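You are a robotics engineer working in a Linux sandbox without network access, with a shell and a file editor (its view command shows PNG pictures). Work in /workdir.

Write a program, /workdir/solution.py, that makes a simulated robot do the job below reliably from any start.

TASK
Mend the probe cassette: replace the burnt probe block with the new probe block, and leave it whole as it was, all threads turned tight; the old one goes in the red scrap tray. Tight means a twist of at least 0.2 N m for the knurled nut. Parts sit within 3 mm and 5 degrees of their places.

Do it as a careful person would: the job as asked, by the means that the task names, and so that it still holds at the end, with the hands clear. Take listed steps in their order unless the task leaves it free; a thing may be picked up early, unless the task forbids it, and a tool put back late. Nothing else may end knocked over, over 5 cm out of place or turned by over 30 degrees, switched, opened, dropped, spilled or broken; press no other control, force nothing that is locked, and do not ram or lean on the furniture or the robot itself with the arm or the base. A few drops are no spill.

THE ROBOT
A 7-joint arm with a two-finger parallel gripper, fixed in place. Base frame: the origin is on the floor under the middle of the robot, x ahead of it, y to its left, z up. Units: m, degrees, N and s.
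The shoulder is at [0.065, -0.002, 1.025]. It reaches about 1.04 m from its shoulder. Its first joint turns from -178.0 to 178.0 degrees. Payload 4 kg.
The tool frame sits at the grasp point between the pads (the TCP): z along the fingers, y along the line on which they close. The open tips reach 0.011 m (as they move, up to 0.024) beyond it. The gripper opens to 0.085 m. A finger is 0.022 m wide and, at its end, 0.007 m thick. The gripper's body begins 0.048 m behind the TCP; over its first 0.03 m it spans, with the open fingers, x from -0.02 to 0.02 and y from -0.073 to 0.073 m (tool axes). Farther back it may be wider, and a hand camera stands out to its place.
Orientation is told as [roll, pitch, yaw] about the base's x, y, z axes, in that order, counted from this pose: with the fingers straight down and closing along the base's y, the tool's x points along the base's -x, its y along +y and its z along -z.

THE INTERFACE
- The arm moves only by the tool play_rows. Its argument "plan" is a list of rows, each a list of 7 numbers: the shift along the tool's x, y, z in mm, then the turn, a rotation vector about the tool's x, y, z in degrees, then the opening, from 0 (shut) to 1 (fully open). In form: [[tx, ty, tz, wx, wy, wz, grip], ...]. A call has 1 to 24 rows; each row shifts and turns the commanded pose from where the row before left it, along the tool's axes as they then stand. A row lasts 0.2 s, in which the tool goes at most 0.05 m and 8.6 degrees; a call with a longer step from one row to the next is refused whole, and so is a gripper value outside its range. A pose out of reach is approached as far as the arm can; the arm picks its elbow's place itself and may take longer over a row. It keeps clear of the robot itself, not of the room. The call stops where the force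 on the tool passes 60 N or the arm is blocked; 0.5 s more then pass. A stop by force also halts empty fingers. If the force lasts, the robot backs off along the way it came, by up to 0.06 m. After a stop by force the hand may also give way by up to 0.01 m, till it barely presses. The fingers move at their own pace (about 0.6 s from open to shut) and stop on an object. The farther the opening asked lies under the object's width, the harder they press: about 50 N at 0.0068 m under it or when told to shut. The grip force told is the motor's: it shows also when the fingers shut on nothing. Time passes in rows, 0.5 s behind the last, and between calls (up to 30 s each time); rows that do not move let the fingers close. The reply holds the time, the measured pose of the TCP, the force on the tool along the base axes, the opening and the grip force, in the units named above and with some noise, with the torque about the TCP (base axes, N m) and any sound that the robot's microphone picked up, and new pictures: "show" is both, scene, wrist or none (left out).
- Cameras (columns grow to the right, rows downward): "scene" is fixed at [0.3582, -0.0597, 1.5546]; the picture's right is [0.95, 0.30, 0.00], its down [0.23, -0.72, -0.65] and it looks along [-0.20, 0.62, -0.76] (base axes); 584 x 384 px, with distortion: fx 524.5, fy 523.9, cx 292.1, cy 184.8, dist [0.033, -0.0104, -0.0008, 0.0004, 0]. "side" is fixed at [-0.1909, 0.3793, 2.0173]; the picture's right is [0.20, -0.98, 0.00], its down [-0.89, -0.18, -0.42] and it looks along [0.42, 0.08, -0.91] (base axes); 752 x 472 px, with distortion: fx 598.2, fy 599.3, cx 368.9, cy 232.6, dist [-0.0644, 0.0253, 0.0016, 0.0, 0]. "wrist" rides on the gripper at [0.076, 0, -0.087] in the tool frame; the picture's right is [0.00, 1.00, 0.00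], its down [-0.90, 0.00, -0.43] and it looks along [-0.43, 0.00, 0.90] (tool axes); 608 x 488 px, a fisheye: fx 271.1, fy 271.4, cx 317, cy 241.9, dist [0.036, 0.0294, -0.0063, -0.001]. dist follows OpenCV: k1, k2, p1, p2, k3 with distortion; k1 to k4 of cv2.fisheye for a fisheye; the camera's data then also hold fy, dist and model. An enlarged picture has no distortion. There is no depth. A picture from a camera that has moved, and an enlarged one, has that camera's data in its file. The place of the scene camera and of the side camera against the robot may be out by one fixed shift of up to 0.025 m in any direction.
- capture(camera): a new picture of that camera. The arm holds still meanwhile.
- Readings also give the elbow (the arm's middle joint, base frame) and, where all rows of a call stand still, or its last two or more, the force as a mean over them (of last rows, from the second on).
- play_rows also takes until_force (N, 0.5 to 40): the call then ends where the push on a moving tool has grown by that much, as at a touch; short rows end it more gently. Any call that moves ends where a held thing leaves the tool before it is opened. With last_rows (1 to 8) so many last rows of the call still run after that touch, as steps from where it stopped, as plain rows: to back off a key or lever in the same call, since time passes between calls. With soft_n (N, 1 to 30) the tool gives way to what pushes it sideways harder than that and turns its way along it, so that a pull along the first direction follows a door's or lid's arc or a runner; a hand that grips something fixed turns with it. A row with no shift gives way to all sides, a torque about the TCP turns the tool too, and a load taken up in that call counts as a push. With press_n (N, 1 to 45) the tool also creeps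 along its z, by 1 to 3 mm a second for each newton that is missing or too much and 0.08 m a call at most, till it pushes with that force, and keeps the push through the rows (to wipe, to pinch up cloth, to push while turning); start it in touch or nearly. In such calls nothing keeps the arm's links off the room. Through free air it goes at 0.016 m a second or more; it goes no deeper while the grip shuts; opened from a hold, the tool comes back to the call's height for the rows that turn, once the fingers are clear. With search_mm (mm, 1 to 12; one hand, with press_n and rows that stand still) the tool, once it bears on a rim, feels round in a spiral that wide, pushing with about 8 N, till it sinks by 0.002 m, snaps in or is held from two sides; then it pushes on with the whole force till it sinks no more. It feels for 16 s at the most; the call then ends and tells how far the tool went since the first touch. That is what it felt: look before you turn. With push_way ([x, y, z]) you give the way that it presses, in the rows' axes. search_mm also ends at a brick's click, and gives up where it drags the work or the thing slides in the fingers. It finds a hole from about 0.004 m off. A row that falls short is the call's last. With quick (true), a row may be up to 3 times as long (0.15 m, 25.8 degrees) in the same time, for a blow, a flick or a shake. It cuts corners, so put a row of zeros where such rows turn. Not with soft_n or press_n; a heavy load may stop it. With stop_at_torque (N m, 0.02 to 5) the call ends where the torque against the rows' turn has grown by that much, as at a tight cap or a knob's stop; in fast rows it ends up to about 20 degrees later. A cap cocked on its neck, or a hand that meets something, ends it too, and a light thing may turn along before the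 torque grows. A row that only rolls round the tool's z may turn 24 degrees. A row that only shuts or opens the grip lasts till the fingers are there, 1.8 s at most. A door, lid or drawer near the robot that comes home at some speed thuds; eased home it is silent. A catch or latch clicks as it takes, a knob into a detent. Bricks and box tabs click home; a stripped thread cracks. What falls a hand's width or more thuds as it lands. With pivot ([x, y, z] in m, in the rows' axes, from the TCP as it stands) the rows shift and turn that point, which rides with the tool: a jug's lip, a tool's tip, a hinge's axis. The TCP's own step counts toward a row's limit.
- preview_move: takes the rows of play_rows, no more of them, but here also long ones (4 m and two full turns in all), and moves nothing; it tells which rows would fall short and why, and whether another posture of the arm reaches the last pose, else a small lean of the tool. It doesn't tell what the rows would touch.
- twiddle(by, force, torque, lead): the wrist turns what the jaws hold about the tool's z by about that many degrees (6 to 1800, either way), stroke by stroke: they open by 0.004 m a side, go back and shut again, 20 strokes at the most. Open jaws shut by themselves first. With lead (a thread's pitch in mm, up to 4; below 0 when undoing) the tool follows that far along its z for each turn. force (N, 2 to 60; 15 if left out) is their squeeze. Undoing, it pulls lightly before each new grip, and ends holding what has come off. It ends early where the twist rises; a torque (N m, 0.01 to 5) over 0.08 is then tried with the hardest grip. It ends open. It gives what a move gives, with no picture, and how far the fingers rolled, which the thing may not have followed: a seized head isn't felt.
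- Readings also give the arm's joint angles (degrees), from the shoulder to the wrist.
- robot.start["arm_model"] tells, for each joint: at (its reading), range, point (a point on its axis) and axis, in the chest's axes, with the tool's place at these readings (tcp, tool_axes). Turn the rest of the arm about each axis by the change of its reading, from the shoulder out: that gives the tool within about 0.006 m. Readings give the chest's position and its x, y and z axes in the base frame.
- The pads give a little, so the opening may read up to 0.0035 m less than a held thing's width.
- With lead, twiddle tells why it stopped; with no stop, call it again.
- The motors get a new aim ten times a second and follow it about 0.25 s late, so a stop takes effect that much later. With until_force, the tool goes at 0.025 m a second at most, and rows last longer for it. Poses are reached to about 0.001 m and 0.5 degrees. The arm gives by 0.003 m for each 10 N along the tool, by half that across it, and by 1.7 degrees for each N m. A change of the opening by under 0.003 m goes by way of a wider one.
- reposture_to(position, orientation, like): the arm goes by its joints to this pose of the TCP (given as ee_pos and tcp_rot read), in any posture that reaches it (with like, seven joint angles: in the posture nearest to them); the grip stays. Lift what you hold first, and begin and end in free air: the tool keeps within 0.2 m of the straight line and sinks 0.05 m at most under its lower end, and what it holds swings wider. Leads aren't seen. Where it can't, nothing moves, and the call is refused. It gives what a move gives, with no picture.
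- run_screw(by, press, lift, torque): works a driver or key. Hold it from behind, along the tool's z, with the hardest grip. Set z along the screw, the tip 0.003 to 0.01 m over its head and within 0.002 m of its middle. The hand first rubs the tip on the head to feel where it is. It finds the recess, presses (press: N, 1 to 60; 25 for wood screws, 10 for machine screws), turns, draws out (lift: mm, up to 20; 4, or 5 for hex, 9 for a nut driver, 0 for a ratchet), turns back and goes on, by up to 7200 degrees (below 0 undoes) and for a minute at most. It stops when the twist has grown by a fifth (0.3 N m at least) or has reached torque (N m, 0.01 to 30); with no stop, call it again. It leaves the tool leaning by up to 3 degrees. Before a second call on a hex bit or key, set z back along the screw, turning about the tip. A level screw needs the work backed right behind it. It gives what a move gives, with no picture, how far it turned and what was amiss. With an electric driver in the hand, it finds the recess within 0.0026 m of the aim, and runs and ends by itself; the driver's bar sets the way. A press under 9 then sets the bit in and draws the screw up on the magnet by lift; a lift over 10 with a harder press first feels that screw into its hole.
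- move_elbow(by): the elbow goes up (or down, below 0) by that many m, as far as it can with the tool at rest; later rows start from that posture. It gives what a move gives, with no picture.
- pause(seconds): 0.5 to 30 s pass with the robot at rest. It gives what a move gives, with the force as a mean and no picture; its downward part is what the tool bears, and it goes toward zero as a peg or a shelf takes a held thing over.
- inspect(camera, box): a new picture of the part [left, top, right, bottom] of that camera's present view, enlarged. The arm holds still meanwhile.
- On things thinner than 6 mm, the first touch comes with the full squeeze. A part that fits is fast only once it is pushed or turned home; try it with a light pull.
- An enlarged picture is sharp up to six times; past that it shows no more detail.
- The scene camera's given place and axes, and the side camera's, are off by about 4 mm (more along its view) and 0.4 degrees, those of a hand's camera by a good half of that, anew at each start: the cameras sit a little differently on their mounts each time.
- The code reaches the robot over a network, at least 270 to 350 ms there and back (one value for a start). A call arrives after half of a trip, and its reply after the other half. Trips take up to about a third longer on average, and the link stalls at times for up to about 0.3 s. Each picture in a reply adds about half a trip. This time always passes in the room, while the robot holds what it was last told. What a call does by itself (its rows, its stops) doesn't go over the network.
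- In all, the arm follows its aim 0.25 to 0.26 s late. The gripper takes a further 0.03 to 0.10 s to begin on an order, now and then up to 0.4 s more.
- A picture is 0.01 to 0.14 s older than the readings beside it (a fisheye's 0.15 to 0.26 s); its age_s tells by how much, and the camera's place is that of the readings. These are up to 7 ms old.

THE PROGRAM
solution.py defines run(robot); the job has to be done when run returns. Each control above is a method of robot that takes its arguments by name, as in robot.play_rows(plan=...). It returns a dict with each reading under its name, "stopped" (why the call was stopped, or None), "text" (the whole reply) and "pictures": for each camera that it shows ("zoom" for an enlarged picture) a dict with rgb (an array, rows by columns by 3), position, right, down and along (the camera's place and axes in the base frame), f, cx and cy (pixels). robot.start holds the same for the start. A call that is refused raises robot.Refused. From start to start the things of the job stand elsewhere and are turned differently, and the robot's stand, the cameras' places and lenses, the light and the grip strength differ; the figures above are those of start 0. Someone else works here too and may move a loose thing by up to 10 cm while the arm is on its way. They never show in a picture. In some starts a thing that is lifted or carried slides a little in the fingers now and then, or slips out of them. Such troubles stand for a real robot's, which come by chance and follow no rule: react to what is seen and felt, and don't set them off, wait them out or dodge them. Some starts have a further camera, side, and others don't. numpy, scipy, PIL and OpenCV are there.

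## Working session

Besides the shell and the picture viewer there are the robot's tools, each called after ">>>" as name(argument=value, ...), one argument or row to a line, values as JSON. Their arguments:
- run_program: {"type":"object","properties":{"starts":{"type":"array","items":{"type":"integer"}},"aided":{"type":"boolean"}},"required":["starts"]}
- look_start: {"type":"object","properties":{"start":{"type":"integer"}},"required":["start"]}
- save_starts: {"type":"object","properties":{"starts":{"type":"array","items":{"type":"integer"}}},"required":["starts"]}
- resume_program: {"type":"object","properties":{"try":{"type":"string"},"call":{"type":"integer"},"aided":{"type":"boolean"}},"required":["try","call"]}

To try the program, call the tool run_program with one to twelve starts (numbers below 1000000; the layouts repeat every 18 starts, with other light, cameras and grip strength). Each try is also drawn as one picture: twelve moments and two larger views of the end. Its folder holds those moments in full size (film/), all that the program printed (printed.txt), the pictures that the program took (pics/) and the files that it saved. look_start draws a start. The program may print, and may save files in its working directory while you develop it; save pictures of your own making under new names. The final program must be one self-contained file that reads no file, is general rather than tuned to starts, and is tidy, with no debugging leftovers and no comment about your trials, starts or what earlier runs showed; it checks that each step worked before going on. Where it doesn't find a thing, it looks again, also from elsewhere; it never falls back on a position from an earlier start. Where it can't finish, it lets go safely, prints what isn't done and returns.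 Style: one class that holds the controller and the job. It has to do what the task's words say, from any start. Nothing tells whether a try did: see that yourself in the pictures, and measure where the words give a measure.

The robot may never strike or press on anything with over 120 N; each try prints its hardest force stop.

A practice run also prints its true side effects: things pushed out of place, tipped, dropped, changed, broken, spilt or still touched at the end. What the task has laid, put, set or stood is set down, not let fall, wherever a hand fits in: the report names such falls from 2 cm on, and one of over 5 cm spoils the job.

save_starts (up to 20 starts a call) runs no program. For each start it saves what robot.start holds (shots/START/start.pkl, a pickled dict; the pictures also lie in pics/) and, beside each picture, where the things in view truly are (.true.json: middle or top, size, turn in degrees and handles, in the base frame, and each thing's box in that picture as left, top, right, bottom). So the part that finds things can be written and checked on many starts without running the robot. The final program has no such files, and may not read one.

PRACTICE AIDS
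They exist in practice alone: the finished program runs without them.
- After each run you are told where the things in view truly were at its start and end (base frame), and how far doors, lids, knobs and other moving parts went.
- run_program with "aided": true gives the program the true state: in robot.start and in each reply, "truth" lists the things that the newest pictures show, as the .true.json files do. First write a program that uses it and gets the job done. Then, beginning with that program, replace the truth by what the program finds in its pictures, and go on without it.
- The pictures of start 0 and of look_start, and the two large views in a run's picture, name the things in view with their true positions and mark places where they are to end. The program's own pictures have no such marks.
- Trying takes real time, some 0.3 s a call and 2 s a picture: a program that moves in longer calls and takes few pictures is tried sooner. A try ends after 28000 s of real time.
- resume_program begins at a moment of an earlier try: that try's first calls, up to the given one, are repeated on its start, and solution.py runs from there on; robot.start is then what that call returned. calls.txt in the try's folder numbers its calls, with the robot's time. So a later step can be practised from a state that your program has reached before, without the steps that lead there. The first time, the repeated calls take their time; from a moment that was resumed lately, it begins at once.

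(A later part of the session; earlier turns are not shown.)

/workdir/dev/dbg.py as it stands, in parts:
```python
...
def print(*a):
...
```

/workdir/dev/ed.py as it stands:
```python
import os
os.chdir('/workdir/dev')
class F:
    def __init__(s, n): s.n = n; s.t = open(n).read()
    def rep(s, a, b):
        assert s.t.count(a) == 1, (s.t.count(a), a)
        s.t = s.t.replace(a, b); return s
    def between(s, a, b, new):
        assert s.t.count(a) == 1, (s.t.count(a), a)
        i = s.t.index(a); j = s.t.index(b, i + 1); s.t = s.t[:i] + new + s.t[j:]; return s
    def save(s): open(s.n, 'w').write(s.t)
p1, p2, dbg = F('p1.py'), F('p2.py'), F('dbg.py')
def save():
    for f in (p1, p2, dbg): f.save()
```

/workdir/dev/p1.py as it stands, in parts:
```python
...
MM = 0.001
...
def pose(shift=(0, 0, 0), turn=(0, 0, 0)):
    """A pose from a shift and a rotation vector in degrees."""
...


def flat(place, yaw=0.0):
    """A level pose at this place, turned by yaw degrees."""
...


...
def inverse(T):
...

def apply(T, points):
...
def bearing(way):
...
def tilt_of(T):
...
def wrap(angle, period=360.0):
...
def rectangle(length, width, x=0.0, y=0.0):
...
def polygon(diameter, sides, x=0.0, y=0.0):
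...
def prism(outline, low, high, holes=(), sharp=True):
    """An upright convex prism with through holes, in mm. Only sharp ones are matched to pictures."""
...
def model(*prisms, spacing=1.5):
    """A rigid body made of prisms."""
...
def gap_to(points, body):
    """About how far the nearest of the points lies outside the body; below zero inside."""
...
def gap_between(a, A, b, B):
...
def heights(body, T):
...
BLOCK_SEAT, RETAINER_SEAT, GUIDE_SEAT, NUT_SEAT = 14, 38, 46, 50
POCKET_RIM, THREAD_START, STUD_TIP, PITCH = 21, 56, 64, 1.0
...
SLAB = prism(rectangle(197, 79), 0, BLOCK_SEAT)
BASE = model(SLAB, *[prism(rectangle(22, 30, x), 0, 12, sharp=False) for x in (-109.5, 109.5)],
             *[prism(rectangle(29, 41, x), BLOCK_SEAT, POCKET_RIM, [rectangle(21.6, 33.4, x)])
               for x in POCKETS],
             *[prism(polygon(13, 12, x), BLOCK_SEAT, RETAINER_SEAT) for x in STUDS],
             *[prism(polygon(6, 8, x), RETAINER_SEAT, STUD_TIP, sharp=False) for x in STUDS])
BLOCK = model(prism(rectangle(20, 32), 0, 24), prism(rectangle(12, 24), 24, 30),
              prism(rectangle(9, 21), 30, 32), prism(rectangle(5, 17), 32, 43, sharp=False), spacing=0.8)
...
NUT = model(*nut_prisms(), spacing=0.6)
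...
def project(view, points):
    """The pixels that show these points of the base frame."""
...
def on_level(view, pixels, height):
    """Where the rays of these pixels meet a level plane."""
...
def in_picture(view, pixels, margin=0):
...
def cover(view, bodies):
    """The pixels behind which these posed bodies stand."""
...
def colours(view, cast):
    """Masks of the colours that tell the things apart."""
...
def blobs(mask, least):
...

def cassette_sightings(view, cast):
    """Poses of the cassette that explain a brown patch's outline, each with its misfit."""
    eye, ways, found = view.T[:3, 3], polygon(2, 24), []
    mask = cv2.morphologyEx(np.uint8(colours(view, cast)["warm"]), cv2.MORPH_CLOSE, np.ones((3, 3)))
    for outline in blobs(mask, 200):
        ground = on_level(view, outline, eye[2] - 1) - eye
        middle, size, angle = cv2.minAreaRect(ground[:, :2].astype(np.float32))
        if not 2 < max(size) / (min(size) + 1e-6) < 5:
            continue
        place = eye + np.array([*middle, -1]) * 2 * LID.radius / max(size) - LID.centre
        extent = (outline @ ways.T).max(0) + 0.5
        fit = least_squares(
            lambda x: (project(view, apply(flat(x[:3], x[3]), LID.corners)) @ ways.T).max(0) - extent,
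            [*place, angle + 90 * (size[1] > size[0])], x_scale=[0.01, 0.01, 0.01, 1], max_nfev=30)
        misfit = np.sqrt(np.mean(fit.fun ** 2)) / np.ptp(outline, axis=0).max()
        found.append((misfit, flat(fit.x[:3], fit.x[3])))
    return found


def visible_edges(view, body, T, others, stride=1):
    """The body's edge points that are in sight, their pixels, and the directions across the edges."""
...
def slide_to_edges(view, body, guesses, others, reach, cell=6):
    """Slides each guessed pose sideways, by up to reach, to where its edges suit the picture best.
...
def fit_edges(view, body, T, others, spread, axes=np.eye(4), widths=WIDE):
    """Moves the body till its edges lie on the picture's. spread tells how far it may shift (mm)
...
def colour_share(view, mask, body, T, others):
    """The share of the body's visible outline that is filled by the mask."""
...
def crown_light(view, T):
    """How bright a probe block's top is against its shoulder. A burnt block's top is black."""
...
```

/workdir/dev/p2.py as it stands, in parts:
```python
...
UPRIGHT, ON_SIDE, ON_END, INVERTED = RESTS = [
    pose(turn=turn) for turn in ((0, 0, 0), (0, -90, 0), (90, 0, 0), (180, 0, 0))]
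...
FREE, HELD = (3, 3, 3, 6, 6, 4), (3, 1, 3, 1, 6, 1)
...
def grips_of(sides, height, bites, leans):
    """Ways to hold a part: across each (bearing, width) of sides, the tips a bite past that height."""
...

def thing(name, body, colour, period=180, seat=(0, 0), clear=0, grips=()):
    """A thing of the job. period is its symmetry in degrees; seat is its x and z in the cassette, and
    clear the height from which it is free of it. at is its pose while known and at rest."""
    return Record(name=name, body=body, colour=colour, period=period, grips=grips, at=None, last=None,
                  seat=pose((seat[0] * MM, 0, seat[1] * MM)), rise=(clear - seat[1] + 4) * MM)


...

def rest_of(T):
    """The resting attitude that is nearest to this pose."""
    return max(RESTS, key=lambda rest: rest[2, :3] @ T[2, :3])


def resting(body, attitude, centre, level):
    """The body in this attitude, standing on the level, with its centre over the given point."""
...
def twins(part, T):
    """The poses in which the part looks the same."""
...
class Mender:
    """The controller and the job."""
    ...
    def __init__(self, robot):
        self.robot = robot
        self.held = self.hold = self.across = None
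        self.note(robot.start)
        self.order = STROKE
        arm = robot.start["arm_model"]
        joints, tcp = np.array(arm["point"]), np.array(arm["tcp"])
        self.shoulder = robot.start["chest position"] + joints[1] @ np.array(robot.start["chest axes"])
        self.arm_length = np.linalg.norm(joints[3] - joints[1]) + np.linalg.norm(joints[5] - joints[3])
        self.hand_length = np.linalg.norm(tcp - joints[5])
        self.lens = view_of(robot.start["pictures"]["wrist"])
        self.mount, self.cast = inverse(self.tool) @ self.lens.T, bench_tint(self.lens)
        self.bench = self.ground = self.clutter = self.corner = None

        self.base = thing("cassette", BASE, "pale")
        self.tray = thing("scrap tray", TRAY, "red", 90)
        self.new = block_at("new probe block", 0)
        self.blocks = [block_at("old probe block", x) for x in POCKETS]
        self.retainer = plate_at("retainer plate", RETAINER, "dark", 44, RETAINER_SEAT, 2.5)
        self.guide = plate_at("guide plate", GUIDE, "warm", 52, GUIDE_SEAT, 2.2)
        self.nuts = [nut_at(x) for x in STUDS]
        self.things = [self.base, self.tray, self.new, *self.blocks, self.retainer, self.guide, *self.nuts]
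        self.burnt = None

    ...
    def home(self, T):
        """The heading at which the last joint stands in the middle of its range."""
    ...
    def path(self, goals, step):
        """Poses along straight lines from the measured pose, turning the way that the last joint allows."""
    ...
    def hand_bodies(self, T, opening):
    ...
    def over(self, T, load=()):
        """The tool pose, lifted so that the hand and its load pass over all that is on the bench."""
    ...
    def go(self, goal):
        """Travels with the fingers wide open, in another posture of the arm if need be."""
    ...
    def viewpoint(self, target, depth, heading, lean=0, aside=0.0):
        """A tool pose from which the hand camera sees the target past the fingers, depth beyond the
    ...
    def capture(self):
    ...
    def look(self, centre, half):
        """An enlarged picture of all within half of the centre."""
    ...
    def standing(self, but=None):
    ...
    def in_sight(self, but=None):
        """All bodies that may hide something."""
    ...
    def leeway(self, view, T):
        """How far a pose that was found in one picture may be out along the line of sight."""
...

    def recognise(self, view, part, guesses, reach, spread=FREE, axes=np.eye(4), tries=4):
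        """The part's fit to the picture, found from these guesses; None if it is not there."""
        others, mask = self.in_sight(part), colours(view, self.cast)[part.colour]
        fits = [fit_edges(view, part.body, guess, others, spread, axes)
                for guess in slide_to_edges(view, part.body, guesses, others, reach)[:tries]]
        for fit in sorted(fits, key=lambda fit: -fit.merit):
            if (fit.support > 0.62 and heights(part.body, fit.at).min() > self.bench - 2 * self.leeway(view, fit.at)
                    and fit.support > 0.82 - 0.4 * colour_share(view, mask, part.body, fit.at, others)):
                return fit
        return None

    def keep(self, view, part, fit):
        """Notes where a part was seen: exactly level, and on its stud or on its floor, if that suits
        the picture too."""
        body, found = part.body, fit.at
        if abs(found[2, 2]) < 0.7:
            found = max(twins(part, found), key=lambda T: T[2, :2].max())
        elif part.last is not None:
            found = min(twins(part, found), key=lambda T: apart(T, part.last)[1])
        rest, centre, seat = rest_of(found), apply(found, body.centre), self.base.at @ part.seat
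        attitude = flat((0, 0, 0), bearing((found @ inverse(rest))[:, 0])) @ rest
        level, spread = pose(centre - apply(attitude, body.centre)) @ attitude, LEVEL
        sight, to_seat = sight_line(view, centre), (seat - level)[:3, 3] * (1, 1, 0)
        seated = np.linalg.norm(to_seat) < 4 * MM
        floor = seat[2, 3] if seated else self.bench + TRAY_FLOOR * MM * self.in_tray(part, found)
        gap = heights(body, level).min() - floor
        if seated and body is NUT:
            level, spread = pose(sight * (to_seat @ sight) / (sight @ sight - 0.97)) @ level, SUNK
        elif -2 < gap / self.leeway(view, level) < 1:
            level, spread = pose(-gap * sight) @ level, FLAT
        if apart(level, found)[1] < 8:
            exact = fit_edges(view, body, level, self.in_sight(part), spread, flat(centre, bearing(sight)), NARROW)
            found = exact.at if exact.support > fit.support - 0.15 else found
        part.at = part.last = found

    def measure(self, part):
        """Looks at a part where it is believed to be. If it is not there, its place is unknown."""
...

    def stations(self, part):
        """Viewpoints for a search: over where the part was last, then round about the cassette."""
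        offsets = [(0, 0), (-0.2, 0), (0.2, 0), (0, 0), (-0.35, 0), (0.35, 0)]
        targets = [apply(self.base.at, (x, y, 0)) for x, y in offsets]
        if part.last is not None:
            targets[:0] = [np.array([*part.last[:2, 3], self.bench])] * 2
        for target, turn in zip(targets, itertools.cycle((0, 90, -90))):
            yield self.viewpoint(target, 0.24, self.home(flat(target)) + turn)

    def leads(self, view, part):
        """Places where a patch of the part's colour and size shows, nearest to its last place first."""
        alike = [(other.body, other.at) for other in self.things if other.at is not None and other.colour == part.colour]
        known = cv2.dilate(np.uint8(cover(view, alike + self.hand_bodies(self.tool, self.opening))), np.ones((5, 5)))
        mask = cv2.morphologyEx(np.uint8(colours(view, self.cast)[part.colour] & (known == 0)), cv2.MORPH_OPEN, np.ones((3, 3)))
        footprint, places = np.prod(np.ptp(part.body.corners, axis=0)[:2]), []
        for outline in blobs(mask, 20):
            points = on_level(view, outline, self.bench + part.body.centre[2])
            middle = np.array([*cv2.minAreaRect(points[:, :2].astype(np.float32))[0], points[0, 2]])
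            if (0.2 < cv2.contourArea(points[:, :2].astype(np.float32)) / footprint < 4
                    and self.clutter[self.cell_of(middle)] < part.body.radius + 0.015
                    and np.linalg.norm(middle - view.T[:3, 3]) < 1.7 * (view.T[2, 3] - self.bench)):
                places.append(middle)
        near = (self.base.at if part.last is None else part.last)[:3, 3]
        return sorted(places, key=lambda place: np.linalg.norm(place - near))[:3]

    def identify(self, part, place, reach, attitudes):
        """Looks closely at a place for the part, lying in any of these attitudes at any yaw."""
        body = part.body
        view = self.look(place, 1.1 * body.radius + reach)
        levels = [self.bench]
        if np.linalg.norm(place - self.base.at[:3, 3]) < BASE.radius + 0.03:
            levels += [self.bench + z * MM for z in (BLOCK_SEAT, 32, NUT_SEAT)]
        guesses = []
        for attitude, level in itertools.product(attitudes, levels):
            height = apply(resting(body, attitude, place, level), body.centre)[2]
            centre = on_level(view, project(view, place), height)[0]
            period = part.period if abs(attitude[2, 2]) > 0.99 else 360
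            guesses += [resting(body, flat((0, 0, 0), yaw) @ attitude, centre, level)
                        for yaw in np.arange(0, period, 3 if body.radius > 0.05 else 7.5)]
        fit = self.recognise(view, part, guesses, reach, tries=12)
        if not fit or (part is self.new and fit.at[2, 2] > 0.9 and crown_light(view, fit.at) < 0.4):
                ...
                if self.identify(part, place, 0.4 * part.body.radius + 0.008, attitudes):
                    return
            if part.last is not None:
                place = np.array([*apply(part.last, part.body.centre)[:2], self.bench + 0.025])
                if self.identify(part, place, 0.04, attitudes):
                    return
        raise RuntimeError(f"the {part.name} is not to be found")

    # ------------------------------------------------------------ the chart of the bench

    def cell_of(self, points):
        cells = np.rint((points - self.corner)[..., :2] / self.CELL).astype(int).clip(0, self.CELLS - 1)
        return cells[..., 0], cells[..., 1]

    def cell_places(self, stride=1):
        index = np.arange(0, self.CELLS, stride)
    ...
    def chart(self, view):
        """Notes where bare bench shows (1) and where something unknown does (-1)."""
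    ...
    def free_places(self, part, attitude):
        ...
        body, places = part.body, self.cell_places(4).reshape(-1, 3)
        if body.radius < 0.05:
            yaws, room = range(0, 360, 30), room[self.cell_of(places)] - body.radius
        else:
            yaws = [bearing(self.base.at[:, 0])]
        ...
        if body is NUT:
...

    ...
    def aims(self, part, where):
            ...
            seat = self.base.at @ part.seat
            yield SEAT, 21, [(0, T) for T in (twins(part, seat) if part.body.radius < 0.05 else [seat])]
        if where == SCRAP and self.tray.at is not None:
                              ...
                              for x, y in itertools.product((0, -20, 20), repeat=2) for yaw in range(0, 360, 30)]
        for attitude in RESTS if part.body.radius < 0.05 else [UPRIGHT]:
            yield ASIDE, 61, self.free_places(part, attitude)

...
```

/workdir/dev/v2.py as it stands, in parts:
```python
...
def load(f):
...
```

View /tmp/m.png

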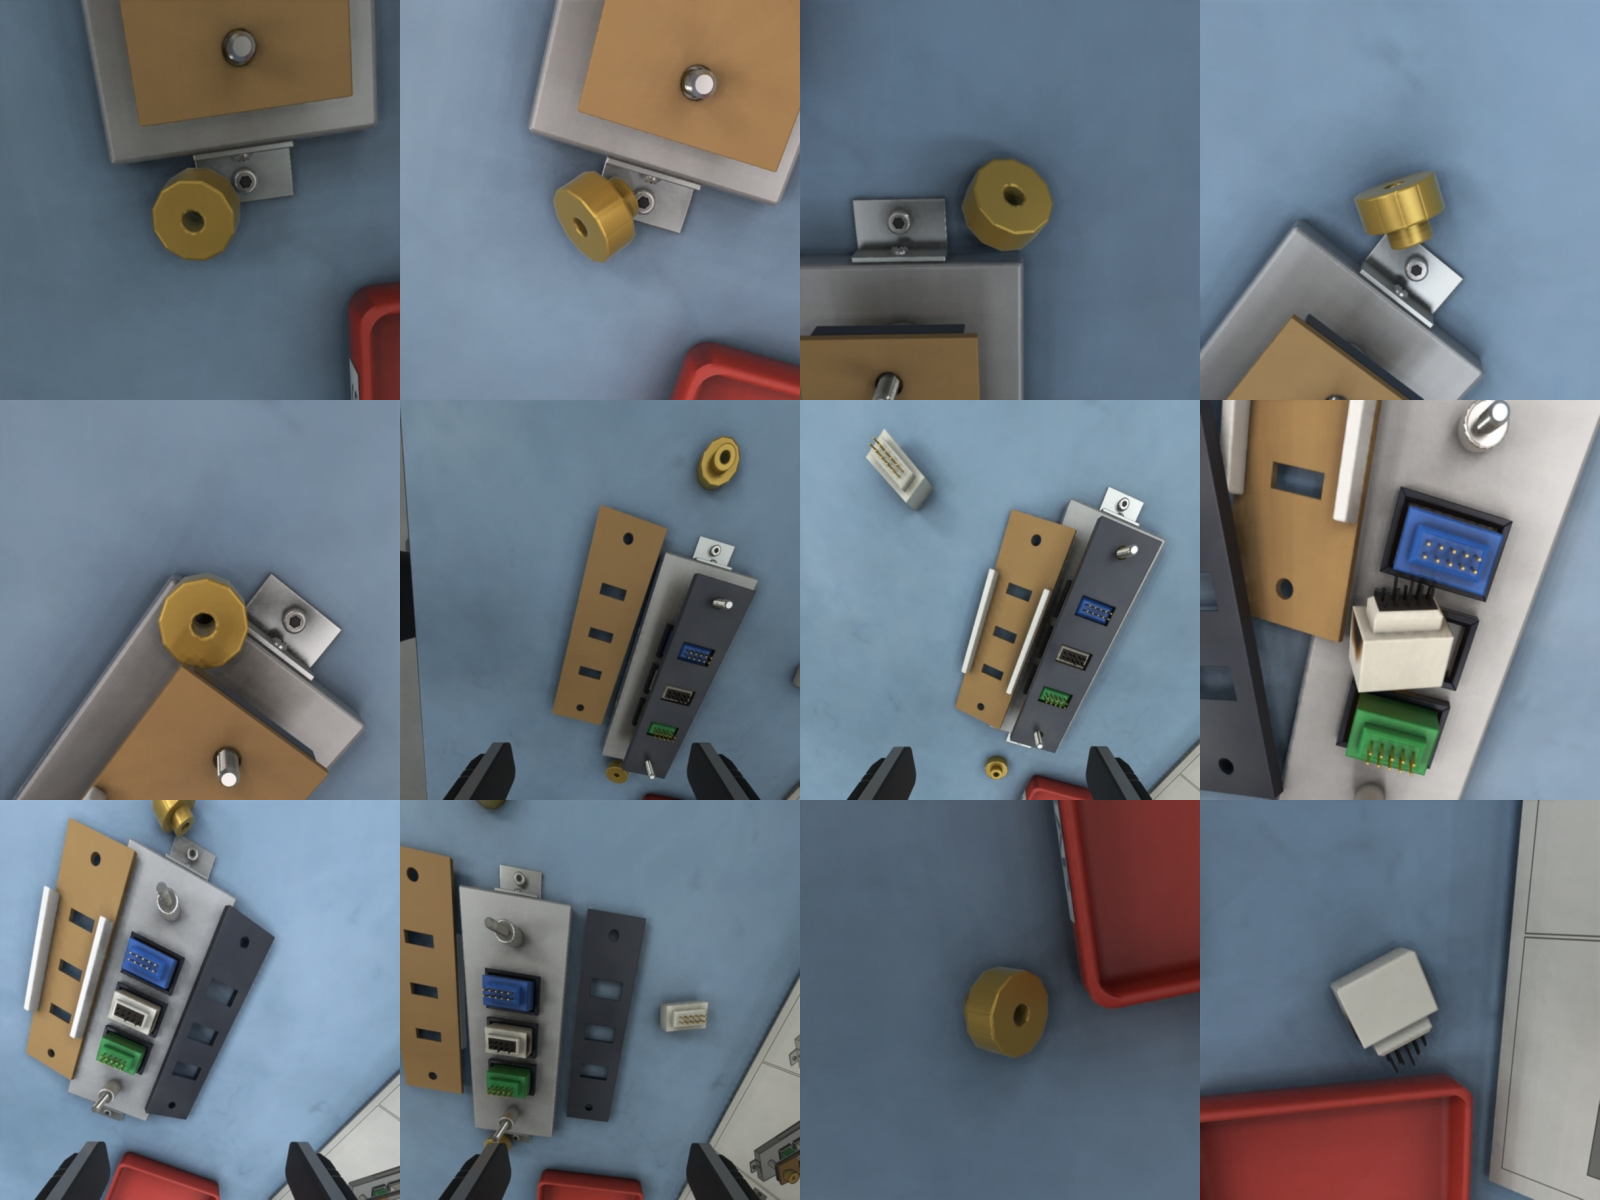

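```bash
cd /workdir/dev; python - <<'E'
from ed import *
p1.rep('''BASE = model(SLAB, *[prism(rectangle(22, 30, x), 0, 12, sharp=False) for x in (-109.5, 109.5)],
''','''BASE = model(SLAB, prism(rectangle(237, 30), 0, 2, sharp=False), prism(rectangle(202, 30), 0, 12, sharp=False),
             *[prism(polygon(8, 8, x), 0, 6, sharp=False) for x in (-110, 110)],
''')
p1.rep('''def cassette_sightings(view, cast):''','''def enclosed(mask, radius):
    """The mask with all holes and notches filled into which a disc of this radius does not fit."""
    near = cv2.distanceTransform(np.uint8(~mask), cv2.DIST_L2, 5) <= radius
    return cv2.distanceTransform(np.uint8(near), cv2.DIST_L2, 5) > radius


def cassette_sightings(view, cast):''')
p2.between('def thing(name','def rest_of(T)','''def thing(name, body, colour, period=180, seat=(0, 0), clear=0, grips=(), tilts=()):
    """A thing of the job. period is its symmetry in degrees; seat is its x and z in the cassette, and
    clear the height from which it is free of it; tilts are the turns by which it may lie after a
    fall. at is its pose while that is known and it is at rest, last the latest pose known."""
    return Record(name=name, body=body, colour=colour, period=period, grips=grips, at=None, last=None,
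                  seat=pose((seat[0] * MM, 0, seat[1] * MM)), rise=(clear - seat[1] + 4) * MM,
                  attitudes=[UPRIGHT] + [pose(turn=tilt) for tilt in tilts], small=body.radius < 0.05)


def block_at(name, x):
    grips = grips_of([(0, 32), (180, 32), (90, 20), (-90, 20)], 17, (7, 4, 1), range(-180, 180, 10))
    tilts = [turn for angle in (25, 60, 90) for turn in ((angle, 0, 0), (0, angle, 0))]
    return thing(name, BLOCK, "pale", 180, (x, BLOCK_SEAT), POCKET_RIM, grips, tilts)


def nut_at(x):
    grips = grips_of([(heading, 25.1) for heading in range(0, 360, 30)], 12.5, (8, 4, 1), range(-180, 180, 10))
    tilts = [(0, angle, 0) for angle in (22, 47, 68, 90, 120, 150, 180)]
    return thing("knurled nut", NUT, "warm", 30, (x, THREAD_START), STUD_TIP, grips, tilts)


def plate_at(name, body, colour, width, z, bite, overturned=()):
    grips = grips_of([(0, width), (180, width)], 4, (bite, bite - 2), (0, -10, 10))
    tilts = [(angle, 0, 0) for angle in (10, 20, 32, 45, 60, 75, *overturned)]
    return thing(name, body, colour, 180, (0, z), STUD_TIP, grips, tilts)


''')
p2.rep('"warm", 52, GUIDE_SEAT, 2.2)','"warm", 52, GUIDE_SEAT, 2.2, (90, 160, 180))')
p2.rep('''(twins(part, seat) if part.body.radius < 0.05 else [seat])''','''(twins(part, seat) if part.small else [seat])''')
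p2.rep('''        for attitude in RESTS if part.body.radius < 0.05 else [UPRIGHT]:''','''        for attitude in RESTS if part.small else [UPRIGHT]:''')
p2.rep('''        if body.radius < 0.05:
            yaws, room''','''        if part.small:
            yaws, room''')
p2.between('    def recognise(self','    def keep(self','''    def recognise(self, view, part, guesses, reach, spread=FREE, axes=np.eye(4), tries=4, check=None):
        """The part's fit to the picture, found from these guesses; None if it is not there."""
        others, mask = self.in_sight(part), colours(view, self.cast)[part.colour]
        fits = [fit_edges(view, part.body, guess, others, spread, axes)
                for guess in slide_to_edges(view, part.body, guesses, others, reach)[:tries]]
        for fit in sorted(fits, key=lambda fit: -fit.merit):
            if (fit.support > 0.62 and heights(part.body, fit.at).min() > self.bench - 2 * self.leeway(view, fit.at)
                    and fit.support > 0.82 - 0.4 * colour_share(view, mask, part.body, fit.at, others)
                    and (not check or check(view, part, fit.at))):
                return fit
        return None

    def credible(self, view, part, T):
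        """Whether most of the part would be in sight at this pose, and nothing else stands there."""
        shown, whole = (len(visible_edges(view, part.body, T, others)[0]) for others in (self.in_sight(part), []))
        return (in_picture(view, project(view, apply(T, part.body.corners))).mean() > 0.8 and shown > 0.6 * whole
                and all(gap_between(part.body, T, *other) > -self.leeway(view, T) for other in self.standing(part))
                and not (part is self.new and tilt_of(T) < 25 and crown_light(view, T) < 0.4))

''')
p2.between('    def stations(self','    # ------------------------------------------------------------ the chart','''    def stations(self, part):
        """Viewpoints for a search: over where the part was last, then round about the cassette."""
        offsets = [(0, 0), (-0.2, 0), (0.2, 0), (0, 0), (-0.35, 0), (0.35, 0), (-0.2, 0), (0.2, 0)]
        targets = [apply(self.base.at, (x, y, 0)) for x, y in offsets]
        if part.last is not None:
            targets[:0] = [np.array([*part.last[:2, 3], self.bench])] * 3
        views = [self.viewpoint(target, 0.24, self.home(flat(target)) + turn)
                 for target, turn in zip(targets, itertools.cycle((0, 90, -90)))]
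        return filter(self.reaches, views)

    def leads(self, view, part):
        """Places on the bench where a patch of the part's colour and size shows, the likeliest first."""
        masks, body = colours(view, self.cast), part.body
        alike = [(other.body, other.at) for other in self.things if other.at is not None and other.colour == part.colour]
        known = cv2.dilate(np.uint8(cover(view, alike + self.hand_bodies(self.tool, self.opening))), np.ones((5, 5)))
        bare = cv2.medianBlur(np.uint8(masks["bench"] | cover(view, self.standing())), 5) > 0
        mask = masks[part.colour] & (known == 0) & enclosed(bare, body.radius / (view.T[2, 3] - self.bench) * view.K[0, 0])
        footprint, places = np.prod(np.ptp(body.corners, axis=0)[:2]), []
        for outline in blobs(cv2.morphologyEx(np.uint8(mask), cv2.MORPH_OPEN, np.ones((3, 3))), 20):
            points = on_level(view, outline, self.bench + body.centre[2])
            middle = np.array([*cv2.minAreaRect(points[:, :2].astype(np.float32))[0], points[0, 2]])
            if (0.2 < cv2.contourArea(points[:, :2].astype(np.float32)) / footprint < 4
                    and np.linalg.norm(middle - view.T[:3, 3]) < 1.7 * (view.T[2, 3] - self.bench)):
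                places.append(middle)
        near = (self.base.at if part.last is None else part.last)[:3, 3]
        return sorted(places, key=lambda place: np.linalg.norm(place - near))[:4]

    def identify(self, part, place, reach):
        """Looks closely about a place for the part, lying in any way that it can."""
        body, levels, guesses = part.body, [0], []
        view = self.look(place, 1.1 * body.radius + reach)
        if gap_to(apply(inverse(self.base.at), [place]), BASE) < reach and part is not self.tray:
            levels += [BLOCK_SEAT, 32, NUT_SEAT]
        for attitude, level in itertools.product(part.attitudes[:1 if part.last is None else None], levels):
            yaws = np.arange(0, part.period if abs(attitude[2, 2]) > 0.99 else 360, 10 if part.small else 3)
            if not part.small and (level or attitude is not UPRIGHT):
                yaws = yaws[np.abs(wrap(yaws - bearing(part.last[:, 0]), 180)) < 14]
            floor = self.bench + level * MM
            centre = on_level(view, project(view, place), apply(resting(body, attitude, place, floor), body.centre)[2])[0]
            guesses += [resting(body, flat((0, 0, 0), yaw) @ attitude, centre, floor) for yaw in yaws]
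        fit = self.recognise(view, part, guesses, reach, tries=24, check=self.credible)
        if fit:
            self.keep(view, part, fit)
        return bool(fit)

    def confirm(self, part):
        """Measures a part that was seen from afar again, from nearby."""
        centre, depth = apply(part.at, part.body.centre), 0.07 + 0.7 * part.body.radius
        views = [self.viewpoint(centre, depth, self.home(part.at) + turn) for turn in (-90, -45, 0, 45, 90)]
        for view in sorted(filter(self.reaches, views), key=self.strain)[:2]:
            believed = part.at
            self.go(self.over(view))
            if self.measure(part):
                return True
            part.at = believed
        return False

    def seek(self, part):
        """Finds a part whose place is unknown, from one viewpoint after another."""
        last = part.last
        for station in self.stations(part):
            part.at = None
            self.go(station)
            view = self.capture()
            self.chart(view)
            places = [(place, 0.4 * part.body.radius + 0.008) for place in self.leads(view, part)]
            if last is not None:
                places.append((np.array([*apply(last, part.body.centre)[:2], self.bench + 0.025]), 0.04))
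            for place, reach in places:
                self.go(station)
                if self.identify(part, place, reach) and self.confirm(part):
                    return
                part.at, part.last = None, last
        raise RuntimeError(f"the {part.name} is not to be found")

''')
save()
E
cat > off.py <<'E'
import sys, glob, pickle, time, types
sys.path.insert(0, '/workdir/dev')
exec(open('/workdir/dev/p1.py').read() + open('/workdir/dev/p2.py').read())
np.set_printoptions(suppress=True, linewidth=200, precision=1)
class _U(pickle.Unpickler):
    pass
def setup(f):
    d = pickle.load(open(f, 'rb'))
    m = Mender(types.SimpleNamespace(start=d['start']))
    m.cast, m.bench, m.mount, m.ground, m.corner = d['cast'], d['bench'], d['mount'], d['ground'].copy(), d['corner']
    for q, at in zip(m.things, d['things']): q.at = q.last = at
    part = m.things[d['index']]; part.at = None; part.last = d['last']
    m.opening = 0.085
    for pair in d['shots']:
        for v in pair: v.rgb = v.rgb.astype(np.float32)
    return d, m, part
def overlay(v, items, others=(), text=''):
    im = np.ascontiguousarray(v.rgb[..., ::-1].clip(0, 255).astype(np.uint8))
    for body, T in items:
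        if T is not None:
            for p in visible_edges(v, body, T, others)[1]: cv2.circle(im, tuple(np.round(p * 16).astype(int)), 14, (255, 0, 255), -1, cv2.LINE_AA, 4)
    cv2.putText(im, text, (4, 22), 0, 0.7, (0, 255, 0), 2)
    return im
E
cat > t_id.py <<'E'
from off import *
from multiprocessing import Pool
def one(f):
    d, m, part = setup(f); t = d['true']
    if not t or t['centre'][2] < 0.7: return ''
    c = np.array(t['centre']); wide, zoom = d['shots'][0]
    m.tool = wide.tool; m.chart(wide)
    leads = m.leads(wide, part)
    good = [i for i, p in enumerate(leads) if np.linalg.norm((p - c)[:2]) < 0.03]
    m.look = lambda *a: zoom
    t0 = time.time()
    place, reach = (leads[good[0]], 0.4 * part.body.radius + 0.008) if good else (np.array([*c[:2] + 0.012, m.bench + 0.025]), 0.04)
    ok = m.identify(part, place, reach); dt = time.time() - t0
    s = f"{f[18:-4]:18} {part.name[:8]} tilt {t['tilt']:3} leads {len(leads)} {good} {dt:.1f}s "
    name = f[18:-4].replace('/', '_')
    cv2.imwrite(f'/tmp/id_{name}_0.jpg', overlay(zoom, [(part.body, part.at)], m.in_sight(part), name))
    if not ok: return s + 'NOT FOUND'
    s += f"err {(apply(part.at, part.body.centre) - c) * 1000} tilt {tilt_of(part.at):.0f} |"
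    first = part.at
    for k in (1, 2):
        zoom = d['shots'][k][1]; m.tool = zoom.tool; part.at = first
        s += f" {(apply(part.at, part.body.centre) - c) * 1000} tilt {tilt_of(part.at):.0f}" if m.measure(part) else ' NOMEASURE'
        cv2.imwrite(f'/tmp/id_{name}_{k}.jpg', overlay(zoom, [(part.body, part.at)], m.in_sight(part), name))
    return s
if __name__ == '__main__':
    fs = sorted(glob.glob('/workdir/runs/016_*/drop_[%s].pkl' % (sys.argv[1] if len(sys.argv) > 1 else '0-4')), key=lambda f: (f[-5], f))
    with Pool(8) as p:
        for s in p.map(one, fs):
            if s: print(s)
E
nproc; OMP_NUM_THREADS=1 OPENBLAS_NUM_THREADS=1 python t_id.py
```

```text
2
start10/drop_0     knurled  tilt 180 leads 1 [0] 5.8s err [ 0.3 -0.1  0.2] tilt 180 | [ 0.3 -0.1  0.2] tilt 180 [-0.2 -0.   0.2] tilt 180
start11/drop_0     knurled  tilt  17 leads 1 [0] 9.2s err [-0.8 -0.3 -3.1] tilt 17 | [-0.6 -0.  -1. ] tilt 17 [-0.1  1.1 -4.7] tilt 18
start12/drop_0     knurled  tilt  47 leads 1 [0] 5.4s err [-0.7 -0.8 -2.4] tilt 46 | [-0.  -0.4 -1.4] tilt 46 [-0.4 -0.3 -0.2] tilt 46
start13/drop_0     knurled  tilt  90 leads 1 [0] 5.0s err [ 0.3 -1.3 -0.4] tilt 90 | [-0.1 -0.9 -0.4] tilt 90 [ 0.4 -0.4 -0.4] tilt 90
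start3/drop_0      knurled  tilt 180 leads 1 [0] 4.3s err [ 0.7 -0.1 -0.4] tilt 180 | [ 0.3 -0.2 -0.4] tilt 180 [ 0.3 -0.1 -0.4] tilt 180
start4/drop_0      knurled  tilt  47 leads 1 [0] 4.2s err [ 0.2 -0.9  0.1] tilt 48 | [-0.1 -0.4  0.5] tilt 45 [-0.2 -0.4  0.6] tilt 48
start5/drop_0      knurled  tilt  59 leads 1 [0] 9.3s err [-0.5  0.1  1. ] tilt 60 | [-0.5  0.3  1. ] tilt 60 [-0.5 -0.   0.4] tilt 58
start7/drop_0      knurled  tilt 180 leads 1 [0] 5.2s err [-0.3  0.3 -0.2] tilt 180 | [-0.2 -0.2 -0.2] tilt 180 [-0.9  0.2 -0.2] tilt 180
start8/drop_0      knurled  tilt  90 leads 1 [0] 5.7s err [ 0.1 -0.8 -0.4] tilt 90 | [ 0.6 -0.3 -0.4] tilt 90 [ 0.2 -0.1 -0.4] tilt 90
start9/drop_0      knurled  tilt 180 leads 1 [0] 4.7s err [-0.  -0.4  0.1] tilt 180 | [-0.  -0.6  0.1] tilt 180 [-0.4 -0.3  0.1] tilt 180
start11/drop_1     knurled  tilt 180 leads 2 [0] 5.3s err [-0.3 -0.1  0.1] tilt 180 | [0.1 0.4 0.1] tilt 180 [-0.2  0.4  0.1] tilt 180
start12/drop_1     knurled  tilt   0 leads 2 [0] 9.1s err [-0.3  0.  -2.9] tilt 0 | [ 0.3  0.6 -0.4] tilt 0 [-0.3  0.6 -0.5] tilt 0
start13/drop_1     knurled  tilt  90 leads 1 [0] 10.0s err [-0.4 -0.3 -0.4] tilt 90 | [ 0.  -0.5 -0.4] tilt 90 [-0.1 -0.1 -0.4] tilt 90
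start3/drop_1      knurled  tilt 180 leads 2 [0] 5.1s err [-0.3  0.3 -0.4] tilt 180 | [-0.8  0.4 -0.4] tilt 180 [-0.4  0.5 -0.4] tilt 180
start4/drop_1      knurled  tilt 180 leads 2 [0] 3.7s err [ 0.4 -0.6 -0. ] tilt 180 | [ 0.7  0.  -0. ] tilt 180 [ 0.2 -0.2 -0. ] tilt 180
start5/drop_1      knurled  tilt   0 leads 1 [0] 9.4s err [ 0.3 -0.5 -1.8] tilt 0 | [ 0.4  0.2 -0.9] tilt 0 [-0.2  0.3 -2. ] tilt 0
start7/drop_1      knurled  tilt 180 leads 2 [0] 4.7s err [-1.1  0.2 -0.2] tilt 180 | [-0.2 -0.3 -0.2] tilt 180 [-0.8 -0.1 -0.2] tilt 180
start9/drop_1      knurled  tilt   0 leads 2 [0] 9.3s err [-0.5 -0.4 -1.3] tilt 0 | [-0.  -0.4 -1.1] tilt 0 [-0.9  0.4 -1.6] tilt 0
start11/drop_2     guide pl tilt 180 leads 1 [0] 10.9s err [-0.3  0.4  0.1] tilt 180 | [0.3 0.5 0.1] tilt 180 [0.5 0.5 0.1] tilt 180
start12/drop_2     guide pl tilt  20 leads 1 [0] 11.0s err [-0.4  0.1 -1.3] tilt 20 | [ 0.2  0.1 -1.2] tilt 21 [ 0.3  0.5 -1.2] tilt 21
start13/drop_2     guide pl tilt  17 leads 1 [0] 13.2s err [-0.5 -0.   0.2] tilt 17 | [-0.8 -0.3 -0. ] tilt 17 [-0.3  0.1  0. ] tilt 17
start3/drop_2      guide pl tilt   0 leads 1 [0] 11.9s err [-0.2  0.2 -0.4] tilt 0 | [-0.3  0.6 -0.4] tilt 0 [-0.2  0.1 -0.4] tilt 0
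start4/drop_2      guide pl tilt   0 leads 1 [0] 11.6s err [ 0.2 -0.8 -0. ] tilt 0 | [-0.1 -0.  -0. ] tilt 0 [ 0.  -0.4 -0. ] tilt 0
start5/drop_2      guide pl tilt   0 leads 1 [0] 11.3s err [-0.2 -0.7  0. ] tilt 0 | [ 0.  -0.7  0. ] tilt 0 [ 0.1 -0.6  0. ] tilt 0
start7/drop_2      guide pl tilt  16 leads 1 [0] 14.5s err [ 0.1 -0.6 -2.6] tilt 15 | [ 0.3 -0.5 -0.7] tilt 16 [ 0.2 -0.4 -0.7] tilt 16
start8/drop_2      guide pl tilt   0 leads 1 [0] 11.0s err [-0.1 -0.3 -0. ] tilt 0 | [ 0.4 -0.3 -0. ] tilt 0 [ 0.4 -0.2 -0. ] tilt 0
start9/drop_2      guide pl tilt  21 leads 1 [0] 12.3s err [-0.   0.5 -0.2] tilt 21 | [-0.2  0.5 -0.3] tilt 21 [-0.   0.3  0.1] tilt 21
start11/drop_3     retainer tilt 180 leads 3 [1] 8.8s err [-0.1 -0.3  0.1] tilt 0 | [ 0.  -0.4  0.1] tilt 0 [ 0.2 -0.6  0.1] tilt 0
start12/drop_3     retainer tilt   2 leads 3 [0] 10.0s err [ 0.2 -0.7 -0.6] tilt 0 | [ 0.3 -0.6 -0.3] tilt 0 [ 0.4 -0.4 -0.4] tilt 0
start13/drop_3     retainer tilt  22 leads 2 [0] 8.6s err [0.3 0.5 0.1] tilt 23 | [ 0.1  0.1 -0.4] tilt 22 [ 0.4 -0.   0. ] tilt 22
start3/drop_3      retainer tilt  19 leads 3 [0] 8.1s err [ 0.3 -0.1 -0.4] tilt 19 | [-0.2 -0.1 -0.7] tilt 20 [-0.  -0.3 -0.9] tilt 19
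start4/drop_3      retainer tilt  15 leads 3 [0] 8.2s err [-0.3 -0.5  0.6] tilt 14 | [-0.2 -0.   0.4] tilt 13 [-0.4 -0.1  0.3] tilt 15
start5/drop_3      retainer tilt  15 leads 2 [0] 6.0s err [-0.3 -0.2 -0.7] tilt 15 | [-0.1  0.2 -0.6] tilt 15 [ 0.  -0.  -0.5] tilt 16
start7/drop_3      retainer tilt   4 leads 2 [0] 7.2s err [-0.6 -0.6 -3.1] tilt 0 | [-0.1 -0.2 -0.4] tilt 3 [-0.2 -0.2 -0.4] tilt 4
start8/drop_3      retainer tilt   0 leads 1 [0] 6.3s err [ 0.1 -0.3 -0. ] tilt 0 | [ 0.5 -0.2 -0. ] tilt 0 [ 0.4 -0.1 -0. ] tilt 0
start9/drop_3      retainer tilt  33 leads 3 [0] 7.0s err [-0.5  0.2  0.2] tilt 33 | [-0.6  0.1  0. ] tilt 32 [-0.1  0.1 -0.1] tilt 32
start11/drop_4     old prob tilt  90 leads 3 [0] 4.5s err [ 0.1 -0.4  0.1] tilt 90 | [ 0.6 -0.   0.1] tilt 90 [ 0.8 -0.1  0.1] tilt 90
start12/drop_4     old prob tilt  90 leads 2 [0] 6.0s err [ 0.  -0.6 -0.5] tilt 90 | [ 0.6 -0.5 -0.5] tilt 90 [ 0.6 -0.1 -0.5] tilt 90
start13/drop_4     old prob tilt  90 leads 4 [2] 2.4s err [ 0.2 -0.2  0. ] tilt 90 | [-0.4 -0.5  0. ] tilt 90 [-0.  0.  0.] tilt 90
start3/drop_4      old prob tilt  90 leads 3 [1] 5.5s err [ 0.2  0.9 -0.4] tilt 90 | [ 0.   0.6 -0.4] tilt 90 [-0.   0.3 -0.4] tilt 90
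start4/drop_4      old prob tilt  90 leads 4 [0] 3.2s err [-0.1  0.5 -0. ] tilt 90 | [-0.3  0.4 -0. ] tilt 90 [-0.5  0.4 -0. ] tilt 90
start5/drop_4      old prob tilt  90 leads 3 [1] 4.1s err [-0.2 -0.3  0. ] tilt 90 | [-0.1  0.2  0. ] tilt 90 [-0.7  0.   0. ] tilt 90
start7/drop_4      old prob tilt  66 leads 4 [] 4.7s err [ 35.5 -25.3  -0.5] tilt 0 | [ 35.6 -24.2   1.8] tilt 0 [ 36.  -24.2   2.3] tilt 0
start8/drop_4      old prob tilt  90 leads 4 [2] 4.9s err [ 0.2 -0.2 -0. ] tilt 90 | [ 0.4 -0.4 -0. ] tilt 90 [ 0.4 -0.4 -0. ] tilt 90
start9/drop_4      old prob tilt  90 leads 4 [1] 2.5s err [ 0.6 -0.2  0.1] tilt 90 | [ 0.2 -0.5  0.1] tilt 90 [ 0.2 -0.4  0.1] tilt 90
```

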